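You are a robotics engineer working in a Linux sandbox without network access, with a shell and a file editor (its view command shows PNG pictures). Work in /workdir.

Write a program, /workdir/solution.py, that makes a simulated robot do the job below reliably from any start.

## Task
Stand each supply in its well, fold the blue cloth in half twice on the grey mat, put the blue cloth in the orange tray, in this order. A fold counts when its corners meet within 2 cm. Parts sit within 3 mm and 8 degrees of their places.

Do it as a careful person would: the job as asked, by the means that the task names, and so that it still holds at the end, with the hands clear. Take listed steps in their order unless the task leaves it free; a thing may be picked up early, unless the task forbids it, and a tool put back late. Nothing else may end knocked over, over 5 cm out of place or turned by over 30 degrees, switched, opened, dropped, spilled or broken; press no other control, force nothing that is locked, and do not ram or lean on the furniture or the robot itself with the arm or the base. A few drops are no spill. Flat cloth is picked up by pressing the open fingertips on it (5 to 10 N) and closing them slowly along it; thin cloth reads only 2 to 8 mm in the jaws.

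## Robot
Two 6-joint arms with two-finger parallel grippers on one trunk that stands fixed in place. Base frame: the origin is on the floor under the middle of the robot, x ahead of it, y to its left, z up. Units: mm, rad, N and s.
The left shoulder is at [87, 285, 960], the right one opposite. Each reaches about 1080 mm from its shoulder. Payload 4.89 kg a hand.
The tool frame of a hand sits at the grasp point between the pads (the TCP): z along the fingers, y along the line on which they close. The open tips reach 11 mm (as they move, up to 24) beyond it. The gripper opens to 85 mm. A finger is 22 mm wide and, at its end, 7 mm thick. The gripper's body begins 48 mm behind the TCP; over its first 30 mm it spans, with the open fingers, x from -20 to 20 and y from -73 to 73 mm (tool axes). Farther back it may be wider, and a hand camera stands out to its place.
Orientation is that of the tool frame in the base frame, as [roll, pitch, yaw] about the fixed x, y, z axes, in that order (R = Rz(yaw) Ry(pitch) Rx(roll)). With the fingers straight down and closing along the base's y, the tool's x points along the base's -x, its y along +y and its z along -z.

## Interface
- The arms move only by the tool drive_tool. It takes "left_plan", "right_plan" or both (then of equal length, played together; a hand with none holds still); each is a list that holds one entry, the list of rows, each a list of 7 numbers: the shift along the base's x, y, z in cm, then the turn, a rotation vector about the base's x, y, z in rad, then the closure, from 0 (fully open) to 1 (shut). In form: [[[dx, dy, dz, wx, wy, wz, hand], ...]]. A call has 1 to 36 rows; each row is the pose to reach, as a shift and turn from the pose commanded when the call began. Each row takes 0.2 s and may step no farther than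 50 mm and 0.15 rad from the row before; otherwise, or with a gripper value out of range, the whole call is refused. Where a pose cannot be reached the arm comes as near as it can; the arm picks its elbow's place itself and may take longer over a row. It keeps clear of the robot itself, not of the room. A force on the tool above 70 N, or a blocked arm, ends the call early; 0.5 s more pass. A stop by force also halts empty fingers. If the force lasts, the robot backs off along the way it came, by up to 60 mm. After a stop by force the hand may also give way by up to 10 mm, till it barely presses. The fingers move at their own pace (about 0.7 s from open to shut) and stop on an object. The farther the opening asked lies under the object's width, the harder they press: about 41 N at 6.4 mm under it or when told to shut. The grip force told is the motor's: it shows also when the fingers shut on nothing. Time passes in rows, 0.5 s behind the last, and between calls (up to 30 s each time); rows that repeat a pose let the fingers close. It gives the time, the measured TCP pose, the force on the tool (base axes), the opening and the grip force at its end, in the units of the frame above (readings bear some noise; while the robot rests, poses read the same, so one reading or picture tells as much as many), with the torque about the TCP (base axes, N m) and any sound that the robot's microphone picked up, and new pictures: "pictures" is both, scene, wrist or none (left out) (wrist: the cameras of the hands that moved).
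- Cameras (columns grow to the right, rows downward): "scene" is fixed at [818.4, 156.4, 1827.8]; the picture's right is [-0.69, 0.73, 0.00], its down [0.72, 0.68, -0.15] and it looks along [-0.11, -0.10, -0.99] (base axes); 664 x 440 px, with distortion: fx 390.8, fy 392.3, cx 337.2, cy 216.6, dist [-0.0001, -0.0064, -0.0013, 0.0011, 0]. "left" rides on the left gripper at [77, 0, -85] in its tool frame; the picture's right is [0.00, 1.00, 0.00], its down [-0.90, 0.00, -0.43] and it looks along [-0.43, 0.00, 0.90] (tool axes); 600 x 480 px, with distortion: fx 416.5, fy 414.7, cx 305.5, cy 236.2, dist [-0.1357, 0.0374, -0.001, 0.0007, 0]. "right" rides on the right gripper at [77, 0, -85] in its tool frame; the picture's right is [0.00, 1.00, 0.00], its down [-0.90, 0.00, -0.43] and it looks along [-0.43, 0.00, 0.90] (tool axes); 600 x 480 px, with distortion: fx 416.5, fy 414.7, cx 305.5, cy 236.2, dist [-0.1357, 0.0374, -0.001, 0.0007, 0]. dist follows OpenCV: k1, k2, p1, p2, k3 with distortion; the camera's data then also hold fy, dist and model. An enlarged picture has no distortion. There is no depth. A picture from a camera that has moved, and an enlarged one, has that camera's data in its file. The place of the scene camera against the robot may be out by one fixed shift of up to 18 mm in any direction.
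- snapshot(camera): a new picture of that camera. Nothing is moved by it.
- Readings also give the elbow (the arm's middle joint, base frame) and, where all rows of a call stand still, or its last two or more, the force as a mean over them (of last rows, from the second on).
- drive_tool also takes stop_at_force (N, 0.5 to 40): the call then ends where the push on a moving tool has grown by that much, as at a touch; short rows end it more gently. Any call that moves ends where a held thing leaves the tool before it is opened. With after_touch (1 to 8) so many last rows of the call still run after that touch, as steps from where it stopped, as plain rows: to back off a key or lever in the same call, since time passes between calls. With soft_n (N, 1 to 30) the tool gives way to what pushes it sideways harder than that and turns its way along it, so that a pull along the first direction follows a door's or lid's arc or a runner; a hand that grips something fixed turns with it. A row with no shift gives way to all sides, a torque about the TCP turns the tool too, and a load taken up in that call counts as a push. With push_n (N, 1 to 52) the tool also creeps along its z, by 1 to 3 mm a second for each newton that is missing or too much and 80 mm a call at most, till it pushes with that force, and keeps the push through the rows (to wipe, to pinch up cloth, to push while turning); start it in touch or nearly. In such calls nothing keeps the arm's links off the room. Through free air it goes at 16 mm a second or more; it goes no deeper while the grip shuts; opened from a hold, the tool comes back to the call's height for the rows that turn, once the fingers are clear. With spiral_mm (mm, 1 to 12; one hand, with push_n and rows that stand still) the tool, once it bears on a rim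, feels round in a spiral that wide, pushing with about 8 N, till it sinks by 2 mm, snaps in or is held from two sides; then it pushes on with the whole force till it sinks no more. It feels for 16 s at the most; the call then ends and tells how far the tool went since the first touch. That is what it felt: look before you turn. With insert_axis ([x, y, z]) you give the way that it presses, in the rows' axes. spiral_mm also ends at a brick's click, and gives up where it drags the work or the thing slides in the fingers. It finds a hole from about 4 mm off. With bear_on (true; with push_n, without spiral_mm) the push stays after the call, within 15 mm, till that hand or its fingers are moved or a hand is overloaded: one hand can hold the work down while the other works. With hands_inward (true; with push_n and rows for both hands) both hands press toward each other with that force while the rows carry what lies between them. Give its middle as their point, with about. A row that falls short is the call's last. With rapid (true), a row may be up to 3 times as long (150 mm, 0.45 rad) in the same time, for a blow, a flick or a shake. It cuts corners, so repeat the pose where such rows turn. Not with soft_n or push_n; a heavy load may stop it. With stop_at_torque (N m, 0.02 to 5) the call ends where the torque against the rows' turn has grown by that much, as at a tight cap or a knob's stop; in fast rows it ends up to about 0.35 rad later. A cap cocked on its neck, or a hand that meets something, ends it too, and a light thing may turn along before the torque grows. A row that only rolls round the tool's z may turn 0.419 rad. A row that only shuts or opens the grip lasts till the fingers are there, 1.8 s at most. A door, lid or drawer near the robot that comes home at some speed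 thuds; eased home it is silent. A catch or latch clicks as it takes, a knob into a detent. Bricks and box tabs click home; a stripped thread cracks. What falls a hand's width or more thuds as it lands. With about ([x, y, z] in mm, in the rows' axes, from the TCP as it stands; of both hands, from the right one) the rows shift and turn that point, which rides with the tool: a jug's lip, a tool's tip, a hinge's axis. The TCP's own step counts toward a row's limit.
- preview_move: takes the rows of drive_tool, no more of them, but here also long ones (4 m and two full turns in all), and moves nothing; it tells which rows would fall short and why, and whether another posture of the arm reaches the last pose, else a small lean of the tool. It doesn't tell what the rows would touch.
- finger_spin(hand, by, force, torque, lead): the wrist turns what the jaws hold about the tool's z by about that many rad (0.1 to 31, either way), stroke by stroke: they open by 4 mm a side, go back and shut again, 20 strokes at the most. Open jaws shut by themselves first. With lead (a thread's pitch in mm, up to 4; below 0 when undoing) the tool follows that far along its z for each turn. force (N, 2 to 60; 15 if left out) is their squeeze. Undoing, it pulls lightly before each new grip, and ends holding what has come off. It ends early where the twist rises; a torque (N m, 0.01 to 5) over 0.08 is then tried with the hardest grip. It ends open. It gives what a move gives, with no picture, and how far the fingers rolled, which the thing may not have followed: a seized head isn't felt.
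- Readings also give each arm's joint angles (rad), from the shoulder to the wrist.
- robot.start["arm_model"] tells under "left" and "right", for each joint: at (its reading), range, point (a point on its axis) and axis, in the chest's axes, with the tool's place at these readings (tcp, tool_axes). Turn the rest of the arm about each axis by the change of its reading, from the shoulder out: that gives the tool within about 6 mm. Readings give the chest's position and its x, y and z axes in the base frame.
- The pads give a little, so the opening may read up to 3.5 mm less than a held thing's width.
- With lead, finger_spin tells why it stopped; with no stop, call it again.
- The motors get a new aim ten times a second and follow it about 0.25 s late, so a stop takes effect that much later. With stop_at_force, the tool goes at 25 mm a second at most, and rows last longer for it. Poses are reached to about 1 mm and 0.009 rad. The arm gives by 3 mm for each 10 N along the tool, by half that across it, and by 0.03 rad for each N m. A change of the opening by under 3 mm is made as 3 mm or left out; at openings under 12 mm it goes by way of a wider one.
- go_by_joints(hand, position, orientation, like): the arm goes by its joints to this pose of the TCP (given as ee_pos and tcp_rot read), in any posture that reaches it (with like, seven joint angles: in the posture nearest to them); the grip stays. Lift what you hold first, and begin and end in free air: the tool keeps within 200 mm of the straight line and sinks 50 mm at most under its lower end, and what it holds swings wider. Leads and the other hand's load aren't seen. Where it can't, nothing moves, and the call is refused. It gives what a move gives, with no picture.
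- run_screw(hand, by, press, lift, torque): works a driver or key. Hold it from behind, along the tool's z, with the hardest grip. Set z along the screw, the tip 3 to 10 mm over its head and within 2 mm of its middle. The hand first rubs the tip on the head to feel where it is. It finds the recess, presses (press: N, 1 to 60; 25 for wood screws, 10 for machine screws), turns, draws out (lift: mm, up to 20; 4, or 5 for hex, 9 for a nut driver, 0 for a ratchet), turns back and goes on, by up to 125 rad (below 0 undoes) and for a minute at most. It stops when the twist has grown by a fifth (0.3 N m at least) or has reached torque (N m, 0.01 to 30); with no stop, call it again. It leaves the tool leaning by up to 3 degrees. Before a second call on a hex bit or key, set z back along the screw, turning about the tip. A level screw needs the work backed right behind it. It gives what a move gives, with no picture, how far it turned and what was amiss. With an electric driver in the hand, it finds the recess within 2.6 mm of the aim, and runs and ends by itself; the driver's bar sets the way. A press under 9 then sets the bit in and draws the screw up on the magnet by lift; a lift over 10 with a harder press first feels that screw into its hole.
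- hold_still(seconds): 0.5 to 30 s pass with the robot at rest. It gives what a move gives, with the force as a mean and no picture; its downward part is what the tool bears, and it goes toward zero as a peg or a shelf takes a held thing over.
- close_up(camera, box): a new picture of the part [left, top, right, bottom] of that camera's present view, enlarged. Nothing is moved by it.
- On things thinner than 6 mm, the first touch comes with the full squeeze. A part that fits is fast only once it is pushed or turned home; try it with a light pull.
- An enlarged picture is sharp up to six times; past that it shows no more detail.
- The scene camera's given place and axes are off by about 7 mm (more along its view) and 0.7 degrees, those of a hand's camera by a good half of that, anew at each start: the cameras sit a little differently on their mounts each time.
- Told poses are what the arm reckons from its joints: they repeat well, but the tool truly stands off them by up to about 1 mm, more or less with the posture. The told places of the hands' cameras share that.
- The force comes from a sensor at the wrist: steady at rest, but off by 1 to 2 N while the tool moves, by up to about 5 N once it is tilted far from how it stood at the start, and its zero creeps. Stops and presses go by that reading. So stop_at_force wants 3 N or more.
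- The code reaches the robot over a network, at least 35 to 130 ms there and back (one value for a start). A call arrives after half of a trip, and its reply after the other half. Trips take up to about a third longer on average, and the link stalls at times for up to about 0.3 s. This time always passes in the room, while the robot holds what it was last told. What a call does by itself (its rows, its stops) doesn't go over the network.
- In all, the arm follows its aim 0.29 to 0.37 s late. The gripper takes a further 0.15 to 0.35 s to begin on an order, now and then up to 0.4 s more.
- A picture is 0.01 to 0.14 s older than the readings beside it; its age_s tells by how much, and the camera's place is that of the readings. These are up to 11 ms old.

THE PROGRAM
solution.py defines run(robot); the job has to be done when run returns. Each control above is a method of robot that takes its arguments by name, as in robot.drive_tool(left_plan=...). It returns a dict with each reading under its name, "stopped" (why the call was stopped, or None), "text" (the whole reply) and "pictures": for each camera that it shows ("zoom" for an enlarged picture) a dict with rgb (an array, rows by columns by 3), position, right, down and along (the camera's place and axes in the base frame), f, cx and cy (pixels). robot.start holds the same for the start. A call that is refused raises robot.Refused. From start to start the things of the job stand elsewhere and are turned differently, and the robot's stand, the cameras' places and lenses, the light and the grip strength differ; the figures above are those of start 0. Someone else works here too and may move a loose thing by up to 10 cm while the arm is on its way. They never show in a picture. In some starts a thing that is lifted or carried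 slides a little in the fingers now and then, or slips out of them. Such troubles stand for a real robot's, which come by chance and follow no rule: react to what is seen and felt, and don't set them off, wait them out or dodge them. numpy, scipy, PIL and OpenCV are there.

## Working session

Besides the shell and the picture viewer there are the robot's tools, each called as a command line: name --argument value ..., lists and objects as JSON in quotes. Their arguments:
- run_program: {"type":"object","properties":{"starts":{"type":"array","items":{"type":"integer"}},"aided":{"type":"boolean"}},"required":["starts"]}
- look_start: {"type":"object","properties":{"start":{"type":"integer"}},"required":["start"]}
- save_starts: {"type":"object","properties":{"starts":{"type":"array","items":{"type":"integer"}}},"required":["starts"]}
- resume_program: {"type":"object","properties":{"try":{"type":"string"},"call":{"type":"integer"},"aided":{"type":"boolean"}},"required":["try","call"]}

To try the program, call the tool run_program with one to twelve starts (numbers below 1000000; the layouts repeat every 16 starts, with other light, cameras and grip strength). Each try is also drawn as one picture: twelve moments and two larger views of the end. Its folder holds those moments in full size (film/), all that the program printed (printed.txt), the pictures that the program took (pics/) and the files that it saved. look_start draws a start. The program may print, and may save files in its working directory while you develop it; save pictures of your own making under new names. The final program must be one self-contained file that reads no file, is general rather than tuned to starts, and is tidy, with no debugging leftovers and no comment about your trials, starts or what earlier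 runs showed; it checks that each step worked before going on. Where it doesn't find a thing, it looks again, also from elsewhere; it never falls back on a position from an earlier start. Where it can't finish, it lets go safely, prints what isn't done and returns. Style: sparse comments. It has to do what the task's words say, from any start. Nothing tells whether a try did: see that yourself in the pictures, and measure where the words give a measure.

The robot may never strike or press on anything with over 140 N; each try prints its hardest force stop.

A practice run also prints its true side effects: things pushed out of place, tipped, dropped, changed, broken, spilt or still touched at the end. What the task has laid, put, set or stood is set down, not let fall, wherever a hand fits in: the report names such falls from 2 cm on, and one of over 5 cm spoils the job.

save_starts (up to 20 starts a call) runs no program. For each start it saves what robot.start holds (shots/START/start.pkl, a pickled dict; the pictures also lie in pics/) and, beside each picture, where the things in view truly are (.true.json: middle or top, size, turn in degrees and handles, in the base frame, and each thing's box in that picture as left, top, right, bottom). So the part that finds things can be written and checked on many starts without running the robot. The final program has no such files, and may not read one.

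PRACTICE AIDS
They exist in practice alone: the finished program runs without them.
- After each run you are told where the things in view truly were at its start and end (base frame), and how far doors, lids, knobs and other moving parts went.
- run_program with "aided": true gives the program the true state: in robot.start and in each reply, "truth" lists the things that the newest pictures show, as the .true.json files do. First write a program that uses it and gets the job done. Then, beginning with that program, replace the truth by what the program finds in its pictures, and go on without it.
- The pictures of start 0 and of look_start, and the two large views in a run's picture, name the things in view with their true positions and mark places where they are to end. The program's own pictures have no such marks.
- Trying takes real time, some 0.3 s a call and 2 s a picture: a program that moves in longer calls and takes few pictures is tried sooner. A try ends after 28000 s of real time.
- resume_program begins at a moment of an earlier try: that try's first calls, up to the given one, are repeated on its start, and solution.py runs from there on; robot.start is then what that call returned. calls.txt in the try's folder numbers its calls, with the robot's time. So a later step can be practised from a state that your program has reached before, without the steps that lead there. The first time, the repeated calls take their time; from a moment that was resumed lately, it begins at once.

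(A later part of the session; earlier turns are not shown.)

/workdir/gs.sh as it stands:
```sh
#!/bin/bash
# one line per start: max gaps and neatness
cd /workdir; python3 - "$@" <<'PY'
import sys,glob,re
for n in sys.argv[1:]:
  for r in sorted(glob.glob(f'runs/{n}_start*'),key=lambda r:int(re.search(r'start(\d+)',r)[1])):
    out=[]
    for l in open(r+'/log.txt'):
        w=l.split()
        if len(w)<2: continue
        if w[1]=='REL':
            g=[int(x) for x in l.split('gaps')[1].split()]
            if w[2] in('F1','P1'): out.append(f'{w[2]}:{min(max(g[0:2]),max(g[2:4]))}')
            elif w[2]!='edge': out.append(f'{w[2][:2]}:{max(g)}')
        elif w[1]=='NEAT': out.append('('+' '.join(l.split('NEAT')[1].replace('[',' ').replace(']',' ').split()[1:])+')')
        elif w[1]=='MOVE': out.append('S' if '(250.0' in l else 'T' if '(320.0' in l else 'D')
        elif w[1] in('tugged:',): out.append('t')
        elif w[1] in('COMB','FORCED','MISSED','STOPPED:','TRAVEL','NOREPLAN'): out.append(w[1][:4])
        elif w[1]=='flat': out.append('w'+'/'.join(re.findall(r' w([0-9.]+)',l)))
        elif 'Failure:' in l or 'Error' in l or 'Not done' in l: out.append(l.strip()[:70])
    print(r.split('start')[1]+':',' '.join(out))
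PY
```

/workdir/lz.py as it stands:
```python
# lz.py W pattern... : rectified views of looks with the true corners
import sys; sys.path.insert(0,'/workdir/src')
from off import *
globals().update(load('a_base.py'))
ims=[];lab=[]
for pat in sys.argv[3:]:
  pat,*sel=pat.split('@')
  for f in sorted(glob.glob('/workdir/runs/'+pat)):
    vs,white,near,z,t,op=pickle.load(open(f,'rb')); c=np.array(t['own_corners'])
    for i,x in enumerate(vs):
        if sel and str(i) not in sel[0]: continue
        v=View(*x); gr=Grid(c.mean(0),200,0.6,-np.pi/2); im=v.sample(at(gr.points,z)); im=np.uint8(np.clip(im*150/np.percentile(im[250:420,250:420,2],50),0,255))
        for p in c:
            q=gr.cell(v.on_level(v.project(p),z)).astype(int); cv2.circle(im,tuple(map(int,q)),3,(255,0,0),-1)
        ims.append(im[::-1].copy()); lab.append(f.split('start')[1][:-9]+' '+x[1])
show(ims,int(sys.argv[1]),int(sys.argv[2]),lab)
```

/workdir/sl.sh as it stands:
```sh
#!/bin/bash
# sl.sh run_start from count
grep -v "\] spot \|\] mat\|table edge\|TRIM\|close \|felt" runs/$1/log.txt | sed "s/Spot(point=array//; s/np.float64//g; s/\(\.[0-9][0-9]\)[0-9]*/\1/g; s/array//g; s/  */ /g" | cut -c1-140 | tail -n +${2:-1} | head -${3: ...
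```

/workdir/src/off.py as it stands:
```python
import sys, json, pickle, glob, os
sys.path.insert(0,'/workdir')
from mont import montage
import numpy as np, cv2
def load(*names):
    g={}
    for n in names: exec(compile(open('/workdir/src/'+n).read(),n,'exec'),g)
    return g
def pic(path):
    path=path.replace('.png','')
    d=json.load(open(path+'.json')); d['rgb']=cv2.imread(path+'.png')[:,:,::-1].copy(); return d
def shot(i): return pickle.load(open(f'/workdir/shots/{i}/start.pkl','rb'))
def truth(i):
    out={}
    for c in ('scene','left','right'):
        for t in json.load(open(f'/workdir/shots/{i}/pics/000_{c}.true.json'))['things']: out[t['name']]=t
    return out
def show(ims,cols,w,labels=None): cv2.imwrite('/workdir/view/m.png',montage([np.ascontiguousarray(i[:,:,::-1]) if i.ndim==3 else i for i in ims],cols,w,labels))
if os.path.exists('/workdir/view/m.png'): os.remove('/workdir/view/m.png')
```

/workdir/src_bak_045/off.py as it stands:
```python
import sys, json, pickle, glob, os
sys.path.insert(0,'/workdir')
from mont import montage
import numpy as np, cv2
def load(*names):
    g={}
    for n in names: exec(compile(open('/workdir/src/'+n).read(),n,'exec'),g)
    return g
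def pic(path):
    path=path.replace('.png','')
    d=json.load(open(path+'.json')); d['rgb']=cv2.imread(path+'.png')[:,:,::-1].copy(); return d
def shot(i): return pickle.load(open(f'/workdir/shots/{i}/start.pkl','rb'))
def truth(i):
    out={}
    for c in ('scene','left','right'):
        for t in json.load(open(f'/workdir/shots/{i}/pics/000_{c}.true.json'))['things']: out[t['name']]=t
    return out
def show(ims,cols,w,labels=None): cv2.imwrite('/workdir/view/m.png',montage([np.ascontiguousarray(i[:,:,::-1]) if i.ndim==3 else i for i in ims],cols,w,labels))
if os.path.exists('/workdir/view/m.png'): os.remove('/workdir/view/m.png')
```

```bash
cd /workdir && cat src/d_see.py src/dbg.py src/h_run.py src/logwrap.py src/exp.py
```

```text
# ---------------------------------------------------------------- seeing the cloth

SIDE = 250.0
TRAY_SIDE = 200.0
TRAY_HEIGHT = 20.0
Corner = namedtuple("Corner", "point inward quality")
Shape = namedtuple("Shape", "centre angle sides fill outline")


def blueness(view, white):
    shares = balanced(cv2.GaussianBlur(view.rgb.astype(np.float32), (0, 0), 0.8) + 4, white)
    return shares[..., 2] - shares[..., 0]


def cloth_outline(view, white, near, z):
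    """The cloth's silhouette in pixels, or None."""
    blue = blueness(view, white)
    lead = blue - np.maximum(0.48 * ndimage.maximum_filter(blue, 5), 0.05)
    mask = np.uint8(cv2.resize(lead, None, fx=3, fy=3, interpolation=cv2.INTER_CUBIC) > 0)
    mask = cv2.morphologyEx(mask, cv2.MORPH_CLOSE, cv2.getStructuringElement(cv2.MORPH_ELLIPSE, (15, 15)))
    for contour in sorted(cv2.findContours(mask, cv2.RETR_EXTERNAL, cv2.CHAIN_APPROX_NONE)[0],
                          key=cv2.contourArea, reverse=True)[:4]:
        pixels = (contour[:, 0] - 1) / 3
        outline = view.on_level(pixels, z)
        if area(outline) > 2500 and norm(outline.mean(0) - near) < 300:
            return pixels
    return None


def area(outline):
    return abs(cv2.contourArea(outline.astype(np.float32)))


def evenly(outline):
    """The outline anticlockwise, with a point each millimetre."""
    outline = ndimage.gaussian_filter1d(outline, 2.0, axis=0, mode="wrap")
    if cv2.contourArea(outline.astype(np.float32), True) < 0:
        outline = outline[::-1]
    closed = np.vstack([outline, outline[:1]])
    way = np.r_[0, np.cumsum(np.linalg.norm(np.diff(closed, axis=0), axis=1))]
    return np.stack([np.interp(np.arange(0, way[-1]), way, column) for column in closed.T], -1)


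def cross(a, b):
    return a[..., 0] * b[..., 1] - a[..., 1] * b[..., 0]


def tips(outline):
    """Pointed places of an even outline: apex, the two edges' directions and bluntness."""
    ahead, behind = np.roll(outline, -7, 0) - outline, outline - np.roll(outline, 7, 0)
    bend = np.arctan2(cross(behind, ahead), (ahead * behind).sum(1))
    found = []
    for i in np.flatnonzero((bend > 0.55) & (bend == ndimage.maximum_filter1d(bend, 13, mode="wrap"))):
        lines = []
        for sign in (1, -1):
            points = outline[(i + sign * np.arange(3, 19)) % len(outline)]
            _, spread, axes = np.linalg.svd(points - points.mean(0))
            lines.append((points.mean(0), axes[0] * np.sign(axes[0] @ (points[-1] - points[0])), spread[1] / 4))
        (p, u, crooked_u), (q, v, crooked_v) = lines
        if cross(u, v) > 0.25:
            apex = p + u * cross(q - p, v) / cross(u, v)
            blunt = np.linalg.norm(outline - apex, axis=1).min() * norm(u - v)
            found.append((apex, u, v, blunt + 3 * (crooked_u + crooked_v)))
    return found


def beyond(points, centre, halves):
    """How far the points lie outside a parallelogram (negative inside); halves lead to the middles of its sides."""
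    normals = np.linalg.inv(halves)
    return ((abs((points - centre) @ normals) - 1) / np.linalg.norm(normals, axis=0)).max(-1)


def fit_sheet(shape, side=None):
    """Middle and halves of the parallelogram that most of the outline runs along, with equal sides if given."""
    def halves(x):
        return np.array([half if side is None else unit(half) * side / 2 for half in x[2:].reshape(2, 2)])

    axes = np.array([along(shape.angle), across(along(shape.angle))])
    shifts = [np.zeros(2)] if side is None else [(side - shape.sides) / 2 * s for s in product((-1, 1), repeat=2)]
    fits = [optimize.least_squares(lambda x: beyond(shape.outline[::3], x[:2], halves(x)),
                                   np.r_[shape.centre + shift @ axes, (axes * shape.sides[:, None] / 2).ravel()],
                                   loss="cauchy", f_scale=2.5) for shift in shifts]
    x = min(fits, key=lambda fit: fit.cost).x
    return x[:2], halves(x)


def full_square(shape):
    """Where the corners of a mostly open sheet would be if nothing were tucked in."""
    centre, halves = fit_sheet(shape, SIDE)
    return centre + CORNER_SIGNS @ halves


def meeting(rays):
    """The point nearest to the rays, each an origin and a direction."""
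    flats = [np.eye(len(way)) - np.outer(unit(way), unit(way)) for _, way in rays]
    return np.linalg.lstsq(sum(flats), sum(flat @ origin for flat, (origin, _) in zip(flats, rays)), rcond=None)[0]


def quadrangle(shape):
    """Where the corners of a nearly flat sheet belong, going by the edges that lead to each."""
    centre, halves = fit_sheet(shape)
    shares = (shape.outline - centre) @ np.linalg.inv(halves)
    corners = []
    for signs in CORNER_SIGNS:
        edges = []
        for out, on in permutations((shares * signs).T):
            points = shape.outline[(on > 0.1 * out) & (on < 0.75 * out)].astype(np.float32)
            edges.append(cv2.fitLine(points, cv2.DIST_HUBER, 0, 0.01, 0.01).reshape(2, 2)[::-1])
        corners.append(meeting(edges))
    return np.array(corners)


class Sight:
    """The cloth as several cameras see it at one time."""

    def __init__(self, views, whites, near, z):
        self.z = z
        seen = [(view, cloth_outline(view, whites[view.camera], near, z)) for view in views]
        self.views = [view for view, pixels in seen if pixels is not None]
        self.outlines = [evenly(view.on_level(pixels, z)) for view, pixels in seen if pixels is not None]
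        if not self.views:
            raise Failure("the cloth was not found")

    def shape(self):
        """The rectangle around what all cameras take for cloth."""
        grid = Grid(self.outlines[0].mean(0), 260, 1.0)
        votes = []
        for view, outline in zip(self.views, self.outlines):
            inside = cv2.fillPoly(np.zeros(grid.points.shape[:2], np.uint8), [np.int32(grid.cell(outline).round())], 1)
            votes.append(np.where(view.shows(at(grid.points, self.z)), 4 * inside.astype(int) - 3, 0))
        mask = (sum(votes) > 0).astype(np.uint8)
        contour = max(cv2.findContours(mask, cv2.RETR_EXTERNAL, cv2.CHAIN_APPROX_NONE)[0], key=len)
        outline = evenly(grid.place(contour[:, 0]))
        centre, sides, degrees = cv2.minAreaRect(outline.astype(np.float32))
        angle = np.radians(degrees + 90 * (sides[1] > sides[0]))
        return Shape(np.array(centre), angle, np.sort(sides)[::-1], area(outline) / np.prod(sides), outline)

    def corners(self, shape):
        """Corners of the silhouette on which at least two cameras agree, best first."""
        marks = [(view, *tip) for view, outline in zip(self.views, self.outlines) for tip in tips(outline)
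                 if view.shows(at(tip[0], self.z), 12)]
        found = []
        for group in (*combinations(marks, 3), *combinations(marks, 2)):
            if len({mark[0] for mark in group}) < len(group):
                continue
            rays = [(view.pos, at(apex, self.z) - view.pos) for view, apex, *_ in group]
            point = meeting(rays)
            height = point[2] - self.z
            if not -9 < height < 45 or max(norm(np.cross(point - o, unit(way))) for o, way in rays) > 2 * len(group):
                continue
            inward = unit(sum(unit(u + v) * unit(way)[2] ** 8 for (_, _, u, v, _), (_, way) in zip(group, rays)))
            quality = sum(np.exp(-((np.arccos(u @ v) - 1.62) / 0.5) ** 2) / (1 + (blunt / 5) ** 2)
                          for _, _, u, v, blunt in group)
            fan = [point[:2] + r * turned(inward, a) for r, a in product((12, 22, 32), np.linspace(-0.5, 0.5, 5))]
            flat = np.mean([cv2.pointPolygonTest(shape.outline.astype(np.float32), p, False) > 0 for p in fan])
            found.append(Corner(point, inward, quality * (0.3 + 0.7 * flat ** 2) / (1 + (max(height, 0) / 40) ** 2)))
        if area(shape.outline) > 0.6 * SIDE ** 2:
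            square = full_square(shape)
            found += [Corner(at(shape.outline[apart.argmin()], self.z), unit(square.mean(0) - point), 1.5)
                      for point, apart in zip(square, cdist(square, shape.outline)) if apart.min() < 14]
        kept = []
        for corner in sorted(found, key=lambda corner: -corner.quality):
            if all(norm(corner.point - other.point) > 15 for other in kept):
                kept.append(corner)
        return kept


def orange(view, bench, grid):
    shares = balanced(view.sample(at(grid.points, bench.table + TRAY_HEIGHT)), bench.white[view.camera])
    return (shares[..., 0] > 0.47) & (shares[..., 1] > shares[..., 2] + 0.04)


def find_tray(view, bench):
    """Middle and direction of the tray, or None."""
    grid = Grid(bench.middle, 600, 2.0, bench.angle)
    for blob in blobs(orange(view, bench, grid), 2000):
        centre, sides, degrees = cv2.minAreaRect(grid.points[blob].astype(np.float32))
        note("tray", centre, sides, degrees)
        if abs(np.subtract(sides, TRAY_SIDE)).max() < 14:
            return np.array(centre), np.radians(degrees)
    return None


def tray_shift(view, bench, centre, angle):
    """The least shift of the tray that accounts for all that shows of it."""
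    grid = Grid(centre, 230, 2.0, angle)
    size = int(TRAY_SIDE / grid.step) + 7
    inside = cv2.boxFilter(np.float32(orange(view, bench, grid)), -1, (size, size), normalize=False, borderType=cv2.BORDER_CONSTANT)
    shifts = grid.points[inside > inside.max() - 30] - centre
    return shifts[np.linalg.norm(shifts, axis=1).argmin()]

import time, pickle, os
T0 = time.time()
np.set_printoptions(precision=3, suppress=True, linewidth=200)
def note(*a):
    print(f"[{time.time()-T0:.0f}]", *[np.round(x,2) if isinstance(x,float) else x for x in a], flush=True)
def tthing(state, name):
    for t in state.get('truth') or []:
        if t['name'] == name: return t
def tcloth(state): return tthing(state,'blue cloth')
def rep(b, tag, hands=HANDS):
    s = b.state
    t = None if NOCLOTH else tcloth(s)
    extra = [l for l in s['text'].split('\n') if not any(l.startswith(k) for k in ('clock','left_','right_','chest','left joints','right joints'))]
    f=lambda v,n=0: ' '.join(f'{x:.{n}f}' for x in v)
    print(f"[{time.time()-T0:.0f}|{s.get('clock')}] {tag}:", *[f"{h[0].upper()}({f(b.pose(h)[:3],1)};{f(b.pose(h)[3:],2)}) F({f(s[h+'_ft_force'],1)}) w{s[h+'_gripper_width']}" for h in hands], *[e[:28] if 'as much' in e else e[:200] for e in extra], ('|'.join(f(c) for c in t['own_corners']), t['lies_open'], t['top_z']) if t and 'own_corners' in t else t or '', flush=True)
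def fix_start(robot):
    if 'arm_model' not in robot.start:
        robot.start['arm_model'] = pickle.load(open('/workdir/shots/0/start.pkl','rb'))['arm_model']
def layout():
    return int(os.getcwd().split('start')[-1].split('_')[0]) % 16
NKEEP=[0]
def keep(tag, obj):
    NKEEP[0]+=1
    pickle.dump(tuple(tuple(o) if isinstance(o,tuple) else o for o in obj), open(f'k{NKEEP[0]:03d}_{tag}.pkl','wb'))
def vdump(b, views): return [(v.picture, v.camera, b.error[v.camera]) for v in views]
QUICK=False;NOCLOTH=False
def peek(be, cams=('scene',)):
    for c in cams:
        if c=='scene': be.body.enlarge(be.scene, be.square(be.middle, 200, be.z))
        else: be.body.look(c)
def tr(b):
    t=tcloth(b.robot.snapshot(camera='scene')) if b.robot.start.get('truth') else None
    if t: note('TRUE', '|'.join(' '.join(f'{x:.0f}' for x in c) for c in t['own_corners']), t['lies_open'], t['top_z'])
def save_bench(be):
    d={k:v for k,v in be.__dict__.items() if k not in('body','plan','scene','watch','views')}
    pickle.dump((d, vdump(be.body,be.watch), be.body.error), open('bench.pkl','wb'))
def load_bench(b, path):
    d,w,e=pickle.load(open(path,'rb'))
    be=Bench.__new__(Bench); be.__dict__.update(d); be.body=b; b.error.update(e); be.plan=Planner(b,be.table); be.plan.front=np.r_[along(be.angle), be.middle @ along(be.angle) - 215]
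    be.watch=[View(*x) for x in w]; be.scene=be.watch[0]; return be
def get_bench(b):
    import glob
    if b.robot.start['clock']>1:
        n=os.getcwd().split('start')[-1].split('_')[0]
        return load_bench(b, sorted(glob.glob(f'/workdir/runs/*_start{n}/bench.pkl'))[-1])
    be=Bench(b); be.calibrate(); save_bench(be); return be
def variant():
    q=open('/workdir/variants.txt').read().strip().split('\n')
    open('/workdir/variants.txt','w').write('\n'.join(q[1:] or q))
    note('VARIANT',q[0]); return eval('dict('+q[0]+')')
def gaps(b):
    c=np.array(tcloth(b.robot.snapshot(camera='scene'))['own_corners']); note('GAPS', *[f'{i}{j}:{norm(c[i]-c[j]):.0f}' for i,j in combinations(range(4),2)])
def seen(c, views, sight, near):
    b=c.body; t=tcloth(b.robot.snapshot(camera='scene')) if b.robot.start.get('truth') else None
    keep("look", (vdump(b, views), c.bench.white, near, c.z, t, c.open_side))
    sh=sight.shape()
    note(f'SEEN k{NKEEP[0]}', sh.centre.round(), sh.sides.round(), round(area(sh.outline)/62500,2), tfmt(t))
def tfmt(t):
    if not t: return ''
    c=np.array(t['own_corners'])
    return '|'.join(' '.join(f'{x:.0f}' for x in k) for k in c)+f" open {t['lies_open']} gaps "+' '.join(f'{norm(c[i]-c[j]):.0f}' for i,j in ((0,1),(2,3),(0,3),(1,2),(0,2),(1,3)))
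def rel(c, tag, d):
    t=tcloth(c.body.robot.snapshot(camera='scene'))
    if t:
        k=np.array(t['own_corners']); d=unit(d); q=(k[:,:2]-k[:,:2].mean(0))@np.array([d,across(d)]).T
        note('REL',tag,'|'.join(f'{a:.0f} {b:.0f} {z-743:.0f}' for (a,b),z in zip(q,k[:,2])), tfmt(t).split('open')[1])
LEAD1=0.;LEAD2=2.
MAXT=5;MAXS=3;TWICE=False
def tsup(b,sp):
    for t in (b.robot.snapshot(camera='scene').get('truth') if b.robot.start.get('truth') else []):
        if sp.name in t['name']: note('TRUE',sp.name,t['centre'],t['yaw'],'tilt',t.get('tilt'))
MAXF=12
FORCE=[]
def forced(a):
    if a in FORCE: FORCE.remove(a); note('FORCED'); return True
    return False
def startno(): return int(os.getcwd().split('start')[-1].split('_')[0])

FUMBLE=0; FUMBLED=set()
def fumble(S,sp,route):
    if sp in FUMBLED or len(FUMBLED)>=FUMBLE: return None
    FUMBLED.add(sp); b=S.body; h=S.hand
    rng=np.random.default_rng(int(os.getcwd().split('start')[-1].split('_')[0])*7+len(FUMBLED))
    part=rng.uniform(0.1,0.7); p=route[0]+(route[1]-route[0])*part
    p[4:]+=rng.choice([-1,1])*0.5*along(p[3]+(np.pi/2 if sp.half_length and b.width(h)<30 else 0))
    b.move(h,route[0],p,speed=90); b.grip([h],70,70,70); b.move(h,raised(b.aim[h],50)); b.grip([h],0); note('FUMBLE',sp.name,p)
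    return 'dropped'

MOST_SPREADING_MOVES=22


# ---------------------------------------------------------------- the job

def let_go(body):
    """Sets down whatever a hand still holds."""
    for hand in HANDS:
        if body.opening[hand] == 0 and body.width(hand) > 0.5:
            body.move(hand, raised(body.aim[hand], min(USUAL_TABLE_HEIGHT + 10 - body.aim[hand][2], 0)), stop_at_force=5)
            body.grip([hand], body.width(hand) + 16)
            body.move(hand, raised(body.aim[hand], 110))


def run(robot):
    body, bench = Body(robot), None
    steps = ["standing the supplies in their wells", "folding the cloth twice", "putting the cloth in the tray"]
    undone = steps
    try:
        bench = Bench(body)
        bench.calibrate()
        supplies, cloth = Supplies(bench), Cloth(bench)
        supplies.stand_all()
        try:
            cloth.fold_and_stow()
        finally:
            undone = steps[1 + (cloth.folds == 2):]
        undone = steps[:1]
        supplies.stand_all()
        print("Done: the supplies stand in their wells and the cloth lies folded in the tray.")
    except (Failure, robot.Refused) as reason:
        print(f"Not done: {', '.join(undone)} ({reason}).")
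        let_go(body)
    if bench:
        bench.plan.park()

_run = run
def run(robot):
    import sys, traceback
    keep = sys.stdout
    sys.stdout = open('log.txt', 'w', buffering=1)
    fix_start(robot)
    try:
        _run(robot)
    except Exception:
        traceback.print_exc(file=sys.stdout); traceback.print_exc(file=keep)
    finally:
        sys.stdout = keep

MAXT=25
MAXF=9
def run(robot):
    b = Body(robot)
    be = get_bench(b)
    be.plan.things=np.array([[*be.middle+turned([30,y],be.angle),790,45] for y in (230,280,330,380,430)])
    if layout()!=4: FORCE.append((HALF_ALLOWANCE,QUARTER_ALLOWANCE,STOWED_ALLOWANCE)[startno()%3])
    Cloth(be).fold_and_stow()
    be.plan.park()
```

```bash
cd /workdir && ./gs.sh 046; ./sl.sh 046_start100 1 400 | tail -70
```

```text
70: S COMB w1.5/2.0 F1:20 P1:20 (12.1 4.9 0.96) w2.9/2.9 F2:23 P2:23 (5.8 4.7 0.96) w4.8 F2:24 P2:23 (4.6 3.4 0.97)
71: S S S S t COMB t w2.0/2.0 F1:8 P1:6 (11.7 4.8 0.97) w2.9/2.9 F2:10 P2:11 (7.6 7. 0.97) w4.3 F2:6 P2:7 (4.2 3.7 0.97)
75: S S t COMB w1.6/3.2 F1:32 P1:32 (11.7 8.4 0.93) w8.5/1.6 F2:93 P2:93 (6.4 3.1 0.96) w3.2 F2:103 P2:102 (7.9 5.6 0.96)
79: S t COMB w1.9/1.5 F1:10 P1:7 (10.4 4.9 0.97) w2.2/3.0 F2:15 P2:15 (7.2 7. 0.96) w4.1 F2:11 P2:11 (6.2 6.1 0.96)
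80: S t S t t COMB COMB t t t t S t t S t t COMB t COMB t t Not done: folding the cloth twice, putting the cloth in the tray (the 
81: S S t S t S t COMB t w1.5/1.5 F1:15 P1:13 (10.5 3.4 0.96) w2.5/2.5 F2:15 P2:15 (8.2 7. 0.95) w4.8 F2:15 P2:15 (6. 3.8 0.96)
82: S S t COMB t w1.6/1.6 F1:5 P1:6 (11. 4.5 0.98) w2.9/2.6 F2:12 P2:13 (6.8 6.3 0.97) w5.1 F2:12 P2:12 (5. 3.3 0.98)
83: S t t t w1.6/1.6 F1:11 P1:11 (10. 4. 0.97) w2.3/2.3 F2:17 P2:17 (7.6 6.5 0.95) w5.2 F2:16 P2:17 (5.8 5.4 0.95)
84: S S t t t w2.1/2.1 F1:27 P1:27 (11.5 12.9 0.94) w2.5 F2:26 P2:28 (13.1 9.8 0.94) w5.5 F2:25 P2:25 (12.5 6.9 0.96)
100: S S S D S Not done: folding the cloth twice, putting the cloth in the tray (the 
116: S t t w1.7/2.0 F1:14 P1:14 (14.1 4.8 0.96) w2.3 F2:14 P2:14 (6.7 6.6 0.96) w4.3 F2:11 P2:12 (4.8 4.5 0.97)
132: S S t COMB w1.6/1.6 F1:4 P1:5 (9.5 5.1 0.98) w2.4 F2:16 P2:16 (9.3 6.6 0.95) w6.4 F2:15 P2:15 (6.7 5.9 0.96)
[1897] SEEN k32 [ 540. -476.] [245. 171.] 0.52 603 -403 747|689 -480 743|499 -560 750|418 -509 743 open 0.53 gaps 116 96 213 206 188 273
[1897] corners (([ 397., -489., 747.]), -0.12, (2.26)) (([ 687., -479., 748.]), 2.96, (1.47)) (([ 594., -341., 758.]), -1.82, (0.95)) (([ 47
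[1898] plan (250.0, 250.0) inf
[1899] plan (250.0, 250.0) inf
[1901] plan (250.0, 250.0) inf
[1902] plan (250.0, 250.0) inf
[1902] plan (250.0, 250.0) inf
[1903] plan (250.0, 250.0) inf
[1904] plan (250.0, 250.0) inf
[1904] plan (250.0, 250.0) inf
[1905] plan (250.0, 250.0) 1.16 [('right', ([ 642.97, -565.5 , 743.9 , -0.68, 0. , 0. ])), ('left', ([ 588.67, -373.62, 748.4 , 1.02, -0.23,
[1905] shove 0.0 1 ((([ 572.18, -488.66]), (-2.0)),)
[1942|771.3] slid: R(572.0 -487.9 736.5;-2.26 0.00 0.00) F(-0.1 0.3 3.8) w70.7 ('621 -555 744|540 -623 743|477 -447 751|536 -358 741', 0.48,
[1954] SEEN k33 [ 557. -482.] [247. 165.] 0.48 622 -555 743|538 -624 743|476 -446 752|536 -358 741 open 0.49 gaps 109 107 215 189 182 266
[1954] corners (([ 537., -624., 743.]), 1.11, (1.54)) (([ 558., -340., 746.]), -1.77, (1.07)) (([ 687., -555., 756.]), 2.64, (0.79)) (([ 475
[1955] plan (250.0, 250.0) inf
[1957] plan (250.0, 250.0) inf
[1957] plan (250.0, 250.0) inf
[1958] plan (250.0, 250.0) inf
[1959] plan (250.0, 250.0) inf
[1959] plan (250.0, 250.0) inf
[1960] plan (250.0, 250.0) inf
[1961] plan (250.0, 250.0) inf
[1962] plan (250.0, 250.0) inf
[1964] plan (250.0, 250.0) 1.27 [('right', ([ 652.39, -544.45, 743.9 , -0.05, 0. , 0. ])), ('left', ([ 572.78, -387.24, 746.6 , 1.25, -0.08,
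[1964] shove 0.0 1 ((([ 572.18, -488.66]), (-3.0)),)
[2007|804.4] slid: R(572.6 -488.7 736.7;-1.62 0.00 -0.00) F(-0.2 0.4 3.7) w70.7 ('512 -439 743|573 -349 743|669 -509 751|634 -608 743', 0.47
[2020] SEEN k34 [ 588. -490.] [244. 163.] 0.47 511 -440 744|574 -349 743|670 -510 752|634 -607 743 open 0.48 gaps 111 104 207 188 174 265
[2020] corners (([ 617., -632., 748.]), 1.6, (1.3)) (([ 681., -540., 765.]), -3.05, (1.14)) (([ 444., -448., 756.]), -0.4, (0.94)) (([ 573.,
[2021] plan (250.0, 250.0) inf
[2023] plan (250.0, 250.0) inf
[2024] plan (250.0, 250.0) inf
[2025] plan (250.0, 250.0) inf
[2026] plan (250.0, 250.0) inf
[2027] plan (250.0, 250.0) inf
[2028] plan (250.0, 250.0) 1.52 [('right', ([ 610.69, -549.95, 743.9 , -1.04, 0. , 0. ])), ('left', ([ 571.77, -352.44, 745.7 , -2.18, -0.1 
[2028] shove 0.0 1 ((([ 543.93, -460.35]), (2.5)),)
[2083|836.6] slid: R(544.0 -460.2 736.5;0.53 -0.00 0.00) F(0.4 0.1 4.1) w70.7 ('526 -559 743|417 -534 743|521 -333 741|612 -348 741', 0.56, 
[2100] SEEN k35 [ 535. -451.] [254. 179.] 0.55 526 -559 743|417 -534 743|521 -334 741|612 -348 741 open 0.56 gaps 112 92 228 225 225 269
[2100] corners (([ 416., -535., 744.]), 0.27, (2.02)) (([ 579., -594., 758.]), 1.99, (1.41)) (([ 639., -344., 744.]), -2.41, (1.19))
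[2100] plan (250.0, 250.0) inf
[2101] plan (250.0, 250.0) 1.37 [('right', ([ 646.28, -570.22, 743.9 , -0.65, 0. , 0. ])), ('left', ([ 585.27, -374.5 , 746.6 , 1.23, -0.09,
[2101] shove 0.0 1 ((([ 572.18, -488.66]), (0.5)),)
[2126|855.4] slid: R(572.2 -488.6 736.5;0.92 -0.00 0.01) F(-0.5 1.0 3.4) w70.7 ('599 -580 743|491 -609 743|493 -381 741|581 -350 743', 0.56,
[2142] SEEN k36 [ 556. -479.] [255. 180.] 0.55 599 -580 743|491 -609 743|493 -382 741|581 -350 743 open 0.56 gaps 112 94 231 227 225 274
[2142] corners (([ 495., -385., 745.]), -0.62, (2.21)) (([ 491., -610., 743.]), 0.75, (1.78)) (([ 605., -337., 745.]), -2.0, (1.44)) (([ 661
[2143] plan (250.0, 250.0) inf
[2144] plan (250.0, 250.0) inf
[2145] plan (250.0, 250.0) inf
[2145] plan (250.0, 250.0) inf
[2146] plan (250.0, 250.0) inf
[2148] plan (250.0, 250.0) 1.56 [('right', ([ 670.75, -525.29, 743.9 , 0.02, 0. , 0. ])), ('left', ([ 556.09, -381.7 , 745.7 , 1.39, -0.03, 
[2148] shove 0.0 1 ((([ 572.18, -488.66]), (-2.5)),)
[2193|883.0] slid: R(572.0 -488.6 736.5;-1.55 0.00 -0.00) F(0.5 0.4 3.9) w70.7 ('484 -456 743|524 -357 741|682 -466 751|679 -568 743', 0.5, 
[2208] SEEN k37 [ 588. -480.] [252. 169.] 0.49 483 -456 743|524 -356 741|684 -466 751|679 -568 743 open 0.51 gaps 108 102 226 194 201 263
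[2208] corners (([ 436., -504., 753.]), 0.17, (1.67)) (([ 678., -598., 746.]), 2.1, (1.34)) (([ 523., -359., 745.]), -1.43, (1.28)) (([ 674.
[2208] plan (250.0, 250.0) inf
[2210] plan (250.0, 250.0) inf
[2211] plan (250.0, 250.0) 2.04 [('right', ([ 671.68, -547.69, 743.9 , -0.48, 0. , 0. ])), ('left', ([ 552.53, -371.46, 744.8 , -1.69, -0.01
[2211] shove 0.0 1 ((([ 572.18, -488.66]), (2.5)),)
[2249|907.9] slid: R(572.1 -488.6 736.4;1.10 -0.00 0.00) F(0.4 0.5 3.7) w70.7 ('606 -584 743|498 -612 743|488 -388 741|577 -355 743', 0.55, 
[2261] SEEN k38 [ 560. -482.] [255. 178.] 0.55 606 -584 743|498 -612 743|488 -389 741|577 -355 743 open 0.55 gaps 112 95 231 223 228 269
[2261] corners (([ 490., -391., 745.]), -0.57, (2.33)) (([ 498., -612., 743.]), 0.75, (1.75)) (([ 600., -340., 745.]), -1.95, (1.39)) (([ 66
[2262] plan (250.0, 250.0) inf
[2263] plan (250.0, 250.0) inf
[2264] plan (250.0, 250.0) inf
[2265] plan (250.0, 250.0) 1.56 [('right', ([ 674. , -519.39, 743.9 , 0.07, 0. , 0. ])), ('left', ([ 551.46, -384.77, 745.7 , 1.39, -0.03, -
[2265] shove 0.0 1 ((([ 572.18, -488.66]), (-2.5)),)
[2313|933.6] slid: R(571.5 -488.1 736.4;-1.50 0.00 0.00) F(0.9 0.2 3.9) w70.7 ('478 -460 743|515 -360 741|680 -461 751|684 -560 743', 0.5, 7
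Not done: folding the cloth twice, putting the cloth in the tray (the cloth could not be spread).
```

```bash
cd /workdir && grep "SEEN\|MOVE\|shove" runs/046_start100/log.txt | cut -c1-150 | sed 's/array//g; s/np.float64//g' | head -50; python3 lz.py 6 300 '046_start100/k0[123]*look*' | tail -2
```

```text
[571] SEEN k17 [ 588. -583.] [221. 157.] 0.29 692 -513 743|635 -599 743|606 -702 746|533 -524 743 open 0.33 gaps 103 192 159 107 208 127
[575] shove 0.0 1 ((([ 543.933, -460.353]), (3.0)),)
[663] SEEN k18 [ 558. -480.] [256. 164.] 0.34 420 -460 741|524 -425 743|634 -375 742|580 -561 743 open 0.36 gaps 110 194 189 121 230 147
[669] shove 0.0 1 ((([ 543.933, -460.353]), (3.0)),)
[756] SEEN k19 [ 526. -497.] [247. 192.] 0.46 661 -578 743|529 -530 743|427 -507 743|560 -352 743 open 0.48 gaps 140 204 248 105 245 181
[763] shove 0.0 1 ((([ 543.933, -460.353]), (-2.0)),)
[836] SEEN k20 [ 533. -479.] [237. 207.] 0.54 557 -634 743|489 -425 743|470 -383 741|667 -467 743 open 0.54 gaps 220 214 200 46 266 183
[838] shove 0.0 1 ((([ 572.187, -488.668]), (0.0)),)
[885] SEEN k21 [ 537. -485.] [244. 199.] 0.53 552 -642 743|509 -440 743|475 -398 741|683 -446 743 open 0.54 gaps 207 213 236 54 256 174
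[887] shove 0.0 1 ((([ 543.933, -460.353]), (1.0)),)
[942] SEEN k22 [ 527. -481.] [249. 203.] 0.51 624 -598 743|478 -494 743|420 -462 741|606 -348 743 open 0.53 gaps 179 218 251 66 245 194
[947] shove 0.0 1 ((([ 572.187, -488.668]), (-1.0)),)
[998] SEEN k23 [ 572. -487.] [232. 227.] 0.55 647 -627 743|505 -459 743|487 -380 741|702 -464 743 open 0.56 gaps 220 231 172 81 294 197
[1007] shove 0.0 1 ((([ 529.714, -531.048]), (2.5)),)
[1089] SEEN k24 [ 554. -552.] [247. 216.] 0.53 676 -448 743|591 -586 743|542 -662 743|428 -463 741 open 0.53 gaps 162 229 248 90 252 204
[1090] MOVE 4.96 (250.0, 250.0) [([ 656., -463.]), ([ 447., -478.])]
[1262] SEEN k25 [ 605. -604.] [292. 150.] 0.39 715 -498 743|603 -691 743|513 -707 743|489 -611 751 open 0.42 gaps 223 99 253 91 291 139
[1270] shove 0.0 1 ((([ 572.187, -488.668]), (-2.5)),)
[1329] SEEN k26 [ 553. -505.] [292. 164.] 0.45 576 -662 743|481 -453 743|526 -370 743|629 -414 744 open 0.46 gaps 230 112 254 94 296 153
[1341] MOVE 1.01 (250.0, 250.0) [([ 637., -431.]), ([ 549., -379.])]
[1449] SEEN k27 [ 573. -491.] [227. 193.] 0.52 583 -583 743|452 -482 743|576 -363 749|674 -429 743 open 0.53 gaps 165 118 179 172 220 228
[1455] shove 0.0 1 ((([ 572.187, -488.668]), (-0.5)),)
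[1490] SEEN k28 [ 588. -497.] [226. 201.] 0.53 580 -596 743|462 -444 743|620 -372 746|681 -453 743 open 0.54 gaps 192 101 175 174 228 219
[1491] MOVE 0.53 (250.0, 250.0) [([ 678., -472.]), ([ 481., -456.])]
[1625] SEEN k29 [ 570. -460.] [267. 158.] 0.36 505 -491 743|544 -313 741|641 -509 744|695 -504 743 open 0.4 gaps 182 54 190 219 137 243
[1625] MOVE 0.07 (130.0, 310.0) [([ 694., -495.])]
[1715] SEEN k30 [ 546. -594.] [251. 168.] 0.37 630 -547 748|695 -624 743|473 -558 743|415 -565 743 open 0.42 gaps 101 58 216 232 157 286
[1718] shove 0.0 1 ((([ 543.933, -460.353]), (0.0)),)
[1760] SEEN k31 [ 528. -492.] [260. 170.] 0.41 619 -447 743|678 -529 743|459 -451 743|409 -489 741 open 0.44 gaps 101 63 214 232 160 272
[1761] MOVE 1.88 (250.0, 250.0) [([ 656., -518.]), ([ 600., -396.])]
[1897] SEEN k32 [ 540. -476.] [245. 171.] 0.52 603 -403 747|689 -480 743|499 -560 750|418 -509 743 open 0.53 gaps 116 96 213 206 188 273
[1905] shove 0.0 1 ((([ 572.187, -488.668]), (-2.0)),)
[1954] SEEN k33 [ 557. -482.] [247. 165.] 0.48 622 -555 743|538 -624 743|476 -446 752|536 -358 741 open 0.49 gaps 109 107 215 189 182 266
[1964] shove 0.0 1 ((([ 572.187, -488.668]), (-3.0)),)
[2020] SEEN k34 [ 588. -490.] [244. 163.] 0.47 511 -440 744|574 -349 743|670 -510 752|634 -607 743 open 0.48 gaps 111 104 207 188 174 265
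[2028] shove 0.0 1 ((([ 543.933, -460.353]), (2.5)),)
[2100] SEEN k35 [ 535. -451.] [254. 179.] 0.55 526 -559 743|417 -534 743|521 -334 741|612 -348 741 open 0.56 gaps 112 92 228 225 225 269
[2101] shove 0.0 1 ((([ 572.187, -488.668]), (0.5)),)
[2142] SEEN k36 [ 556. -479.] [255. 180.] 0.55 599 -580 743|491 -609 743|493 -382 741|581 -350 743 open 0.56 gaps 112 94 231 227 225 274
[2148] shove 0.0 1 ((([ 572.187, -488.668]), (-2.5)),)
[2208] SEEN k37 [ 588. -480.] [252. 169.] 0.49 483 -456 743|524 -356 741|684 -466 751|679 -568 743 open 0.51 gaps 108 102 226 194 201 263
[2211] shove 0.0 1 ((([ 572.187, -488.668]), (2.5)),)
[2261] SEEN k38 [ 560. -482.] [255. 178.] 0.55 606 -584 743|498 -612 743|488 -389 741|577 -355 743 open 0.55 gaps 112 95 231 223 228 269
[2265] shove 0.0 1 ((([ 572.187, -488.668]), (-2.5)),)
```

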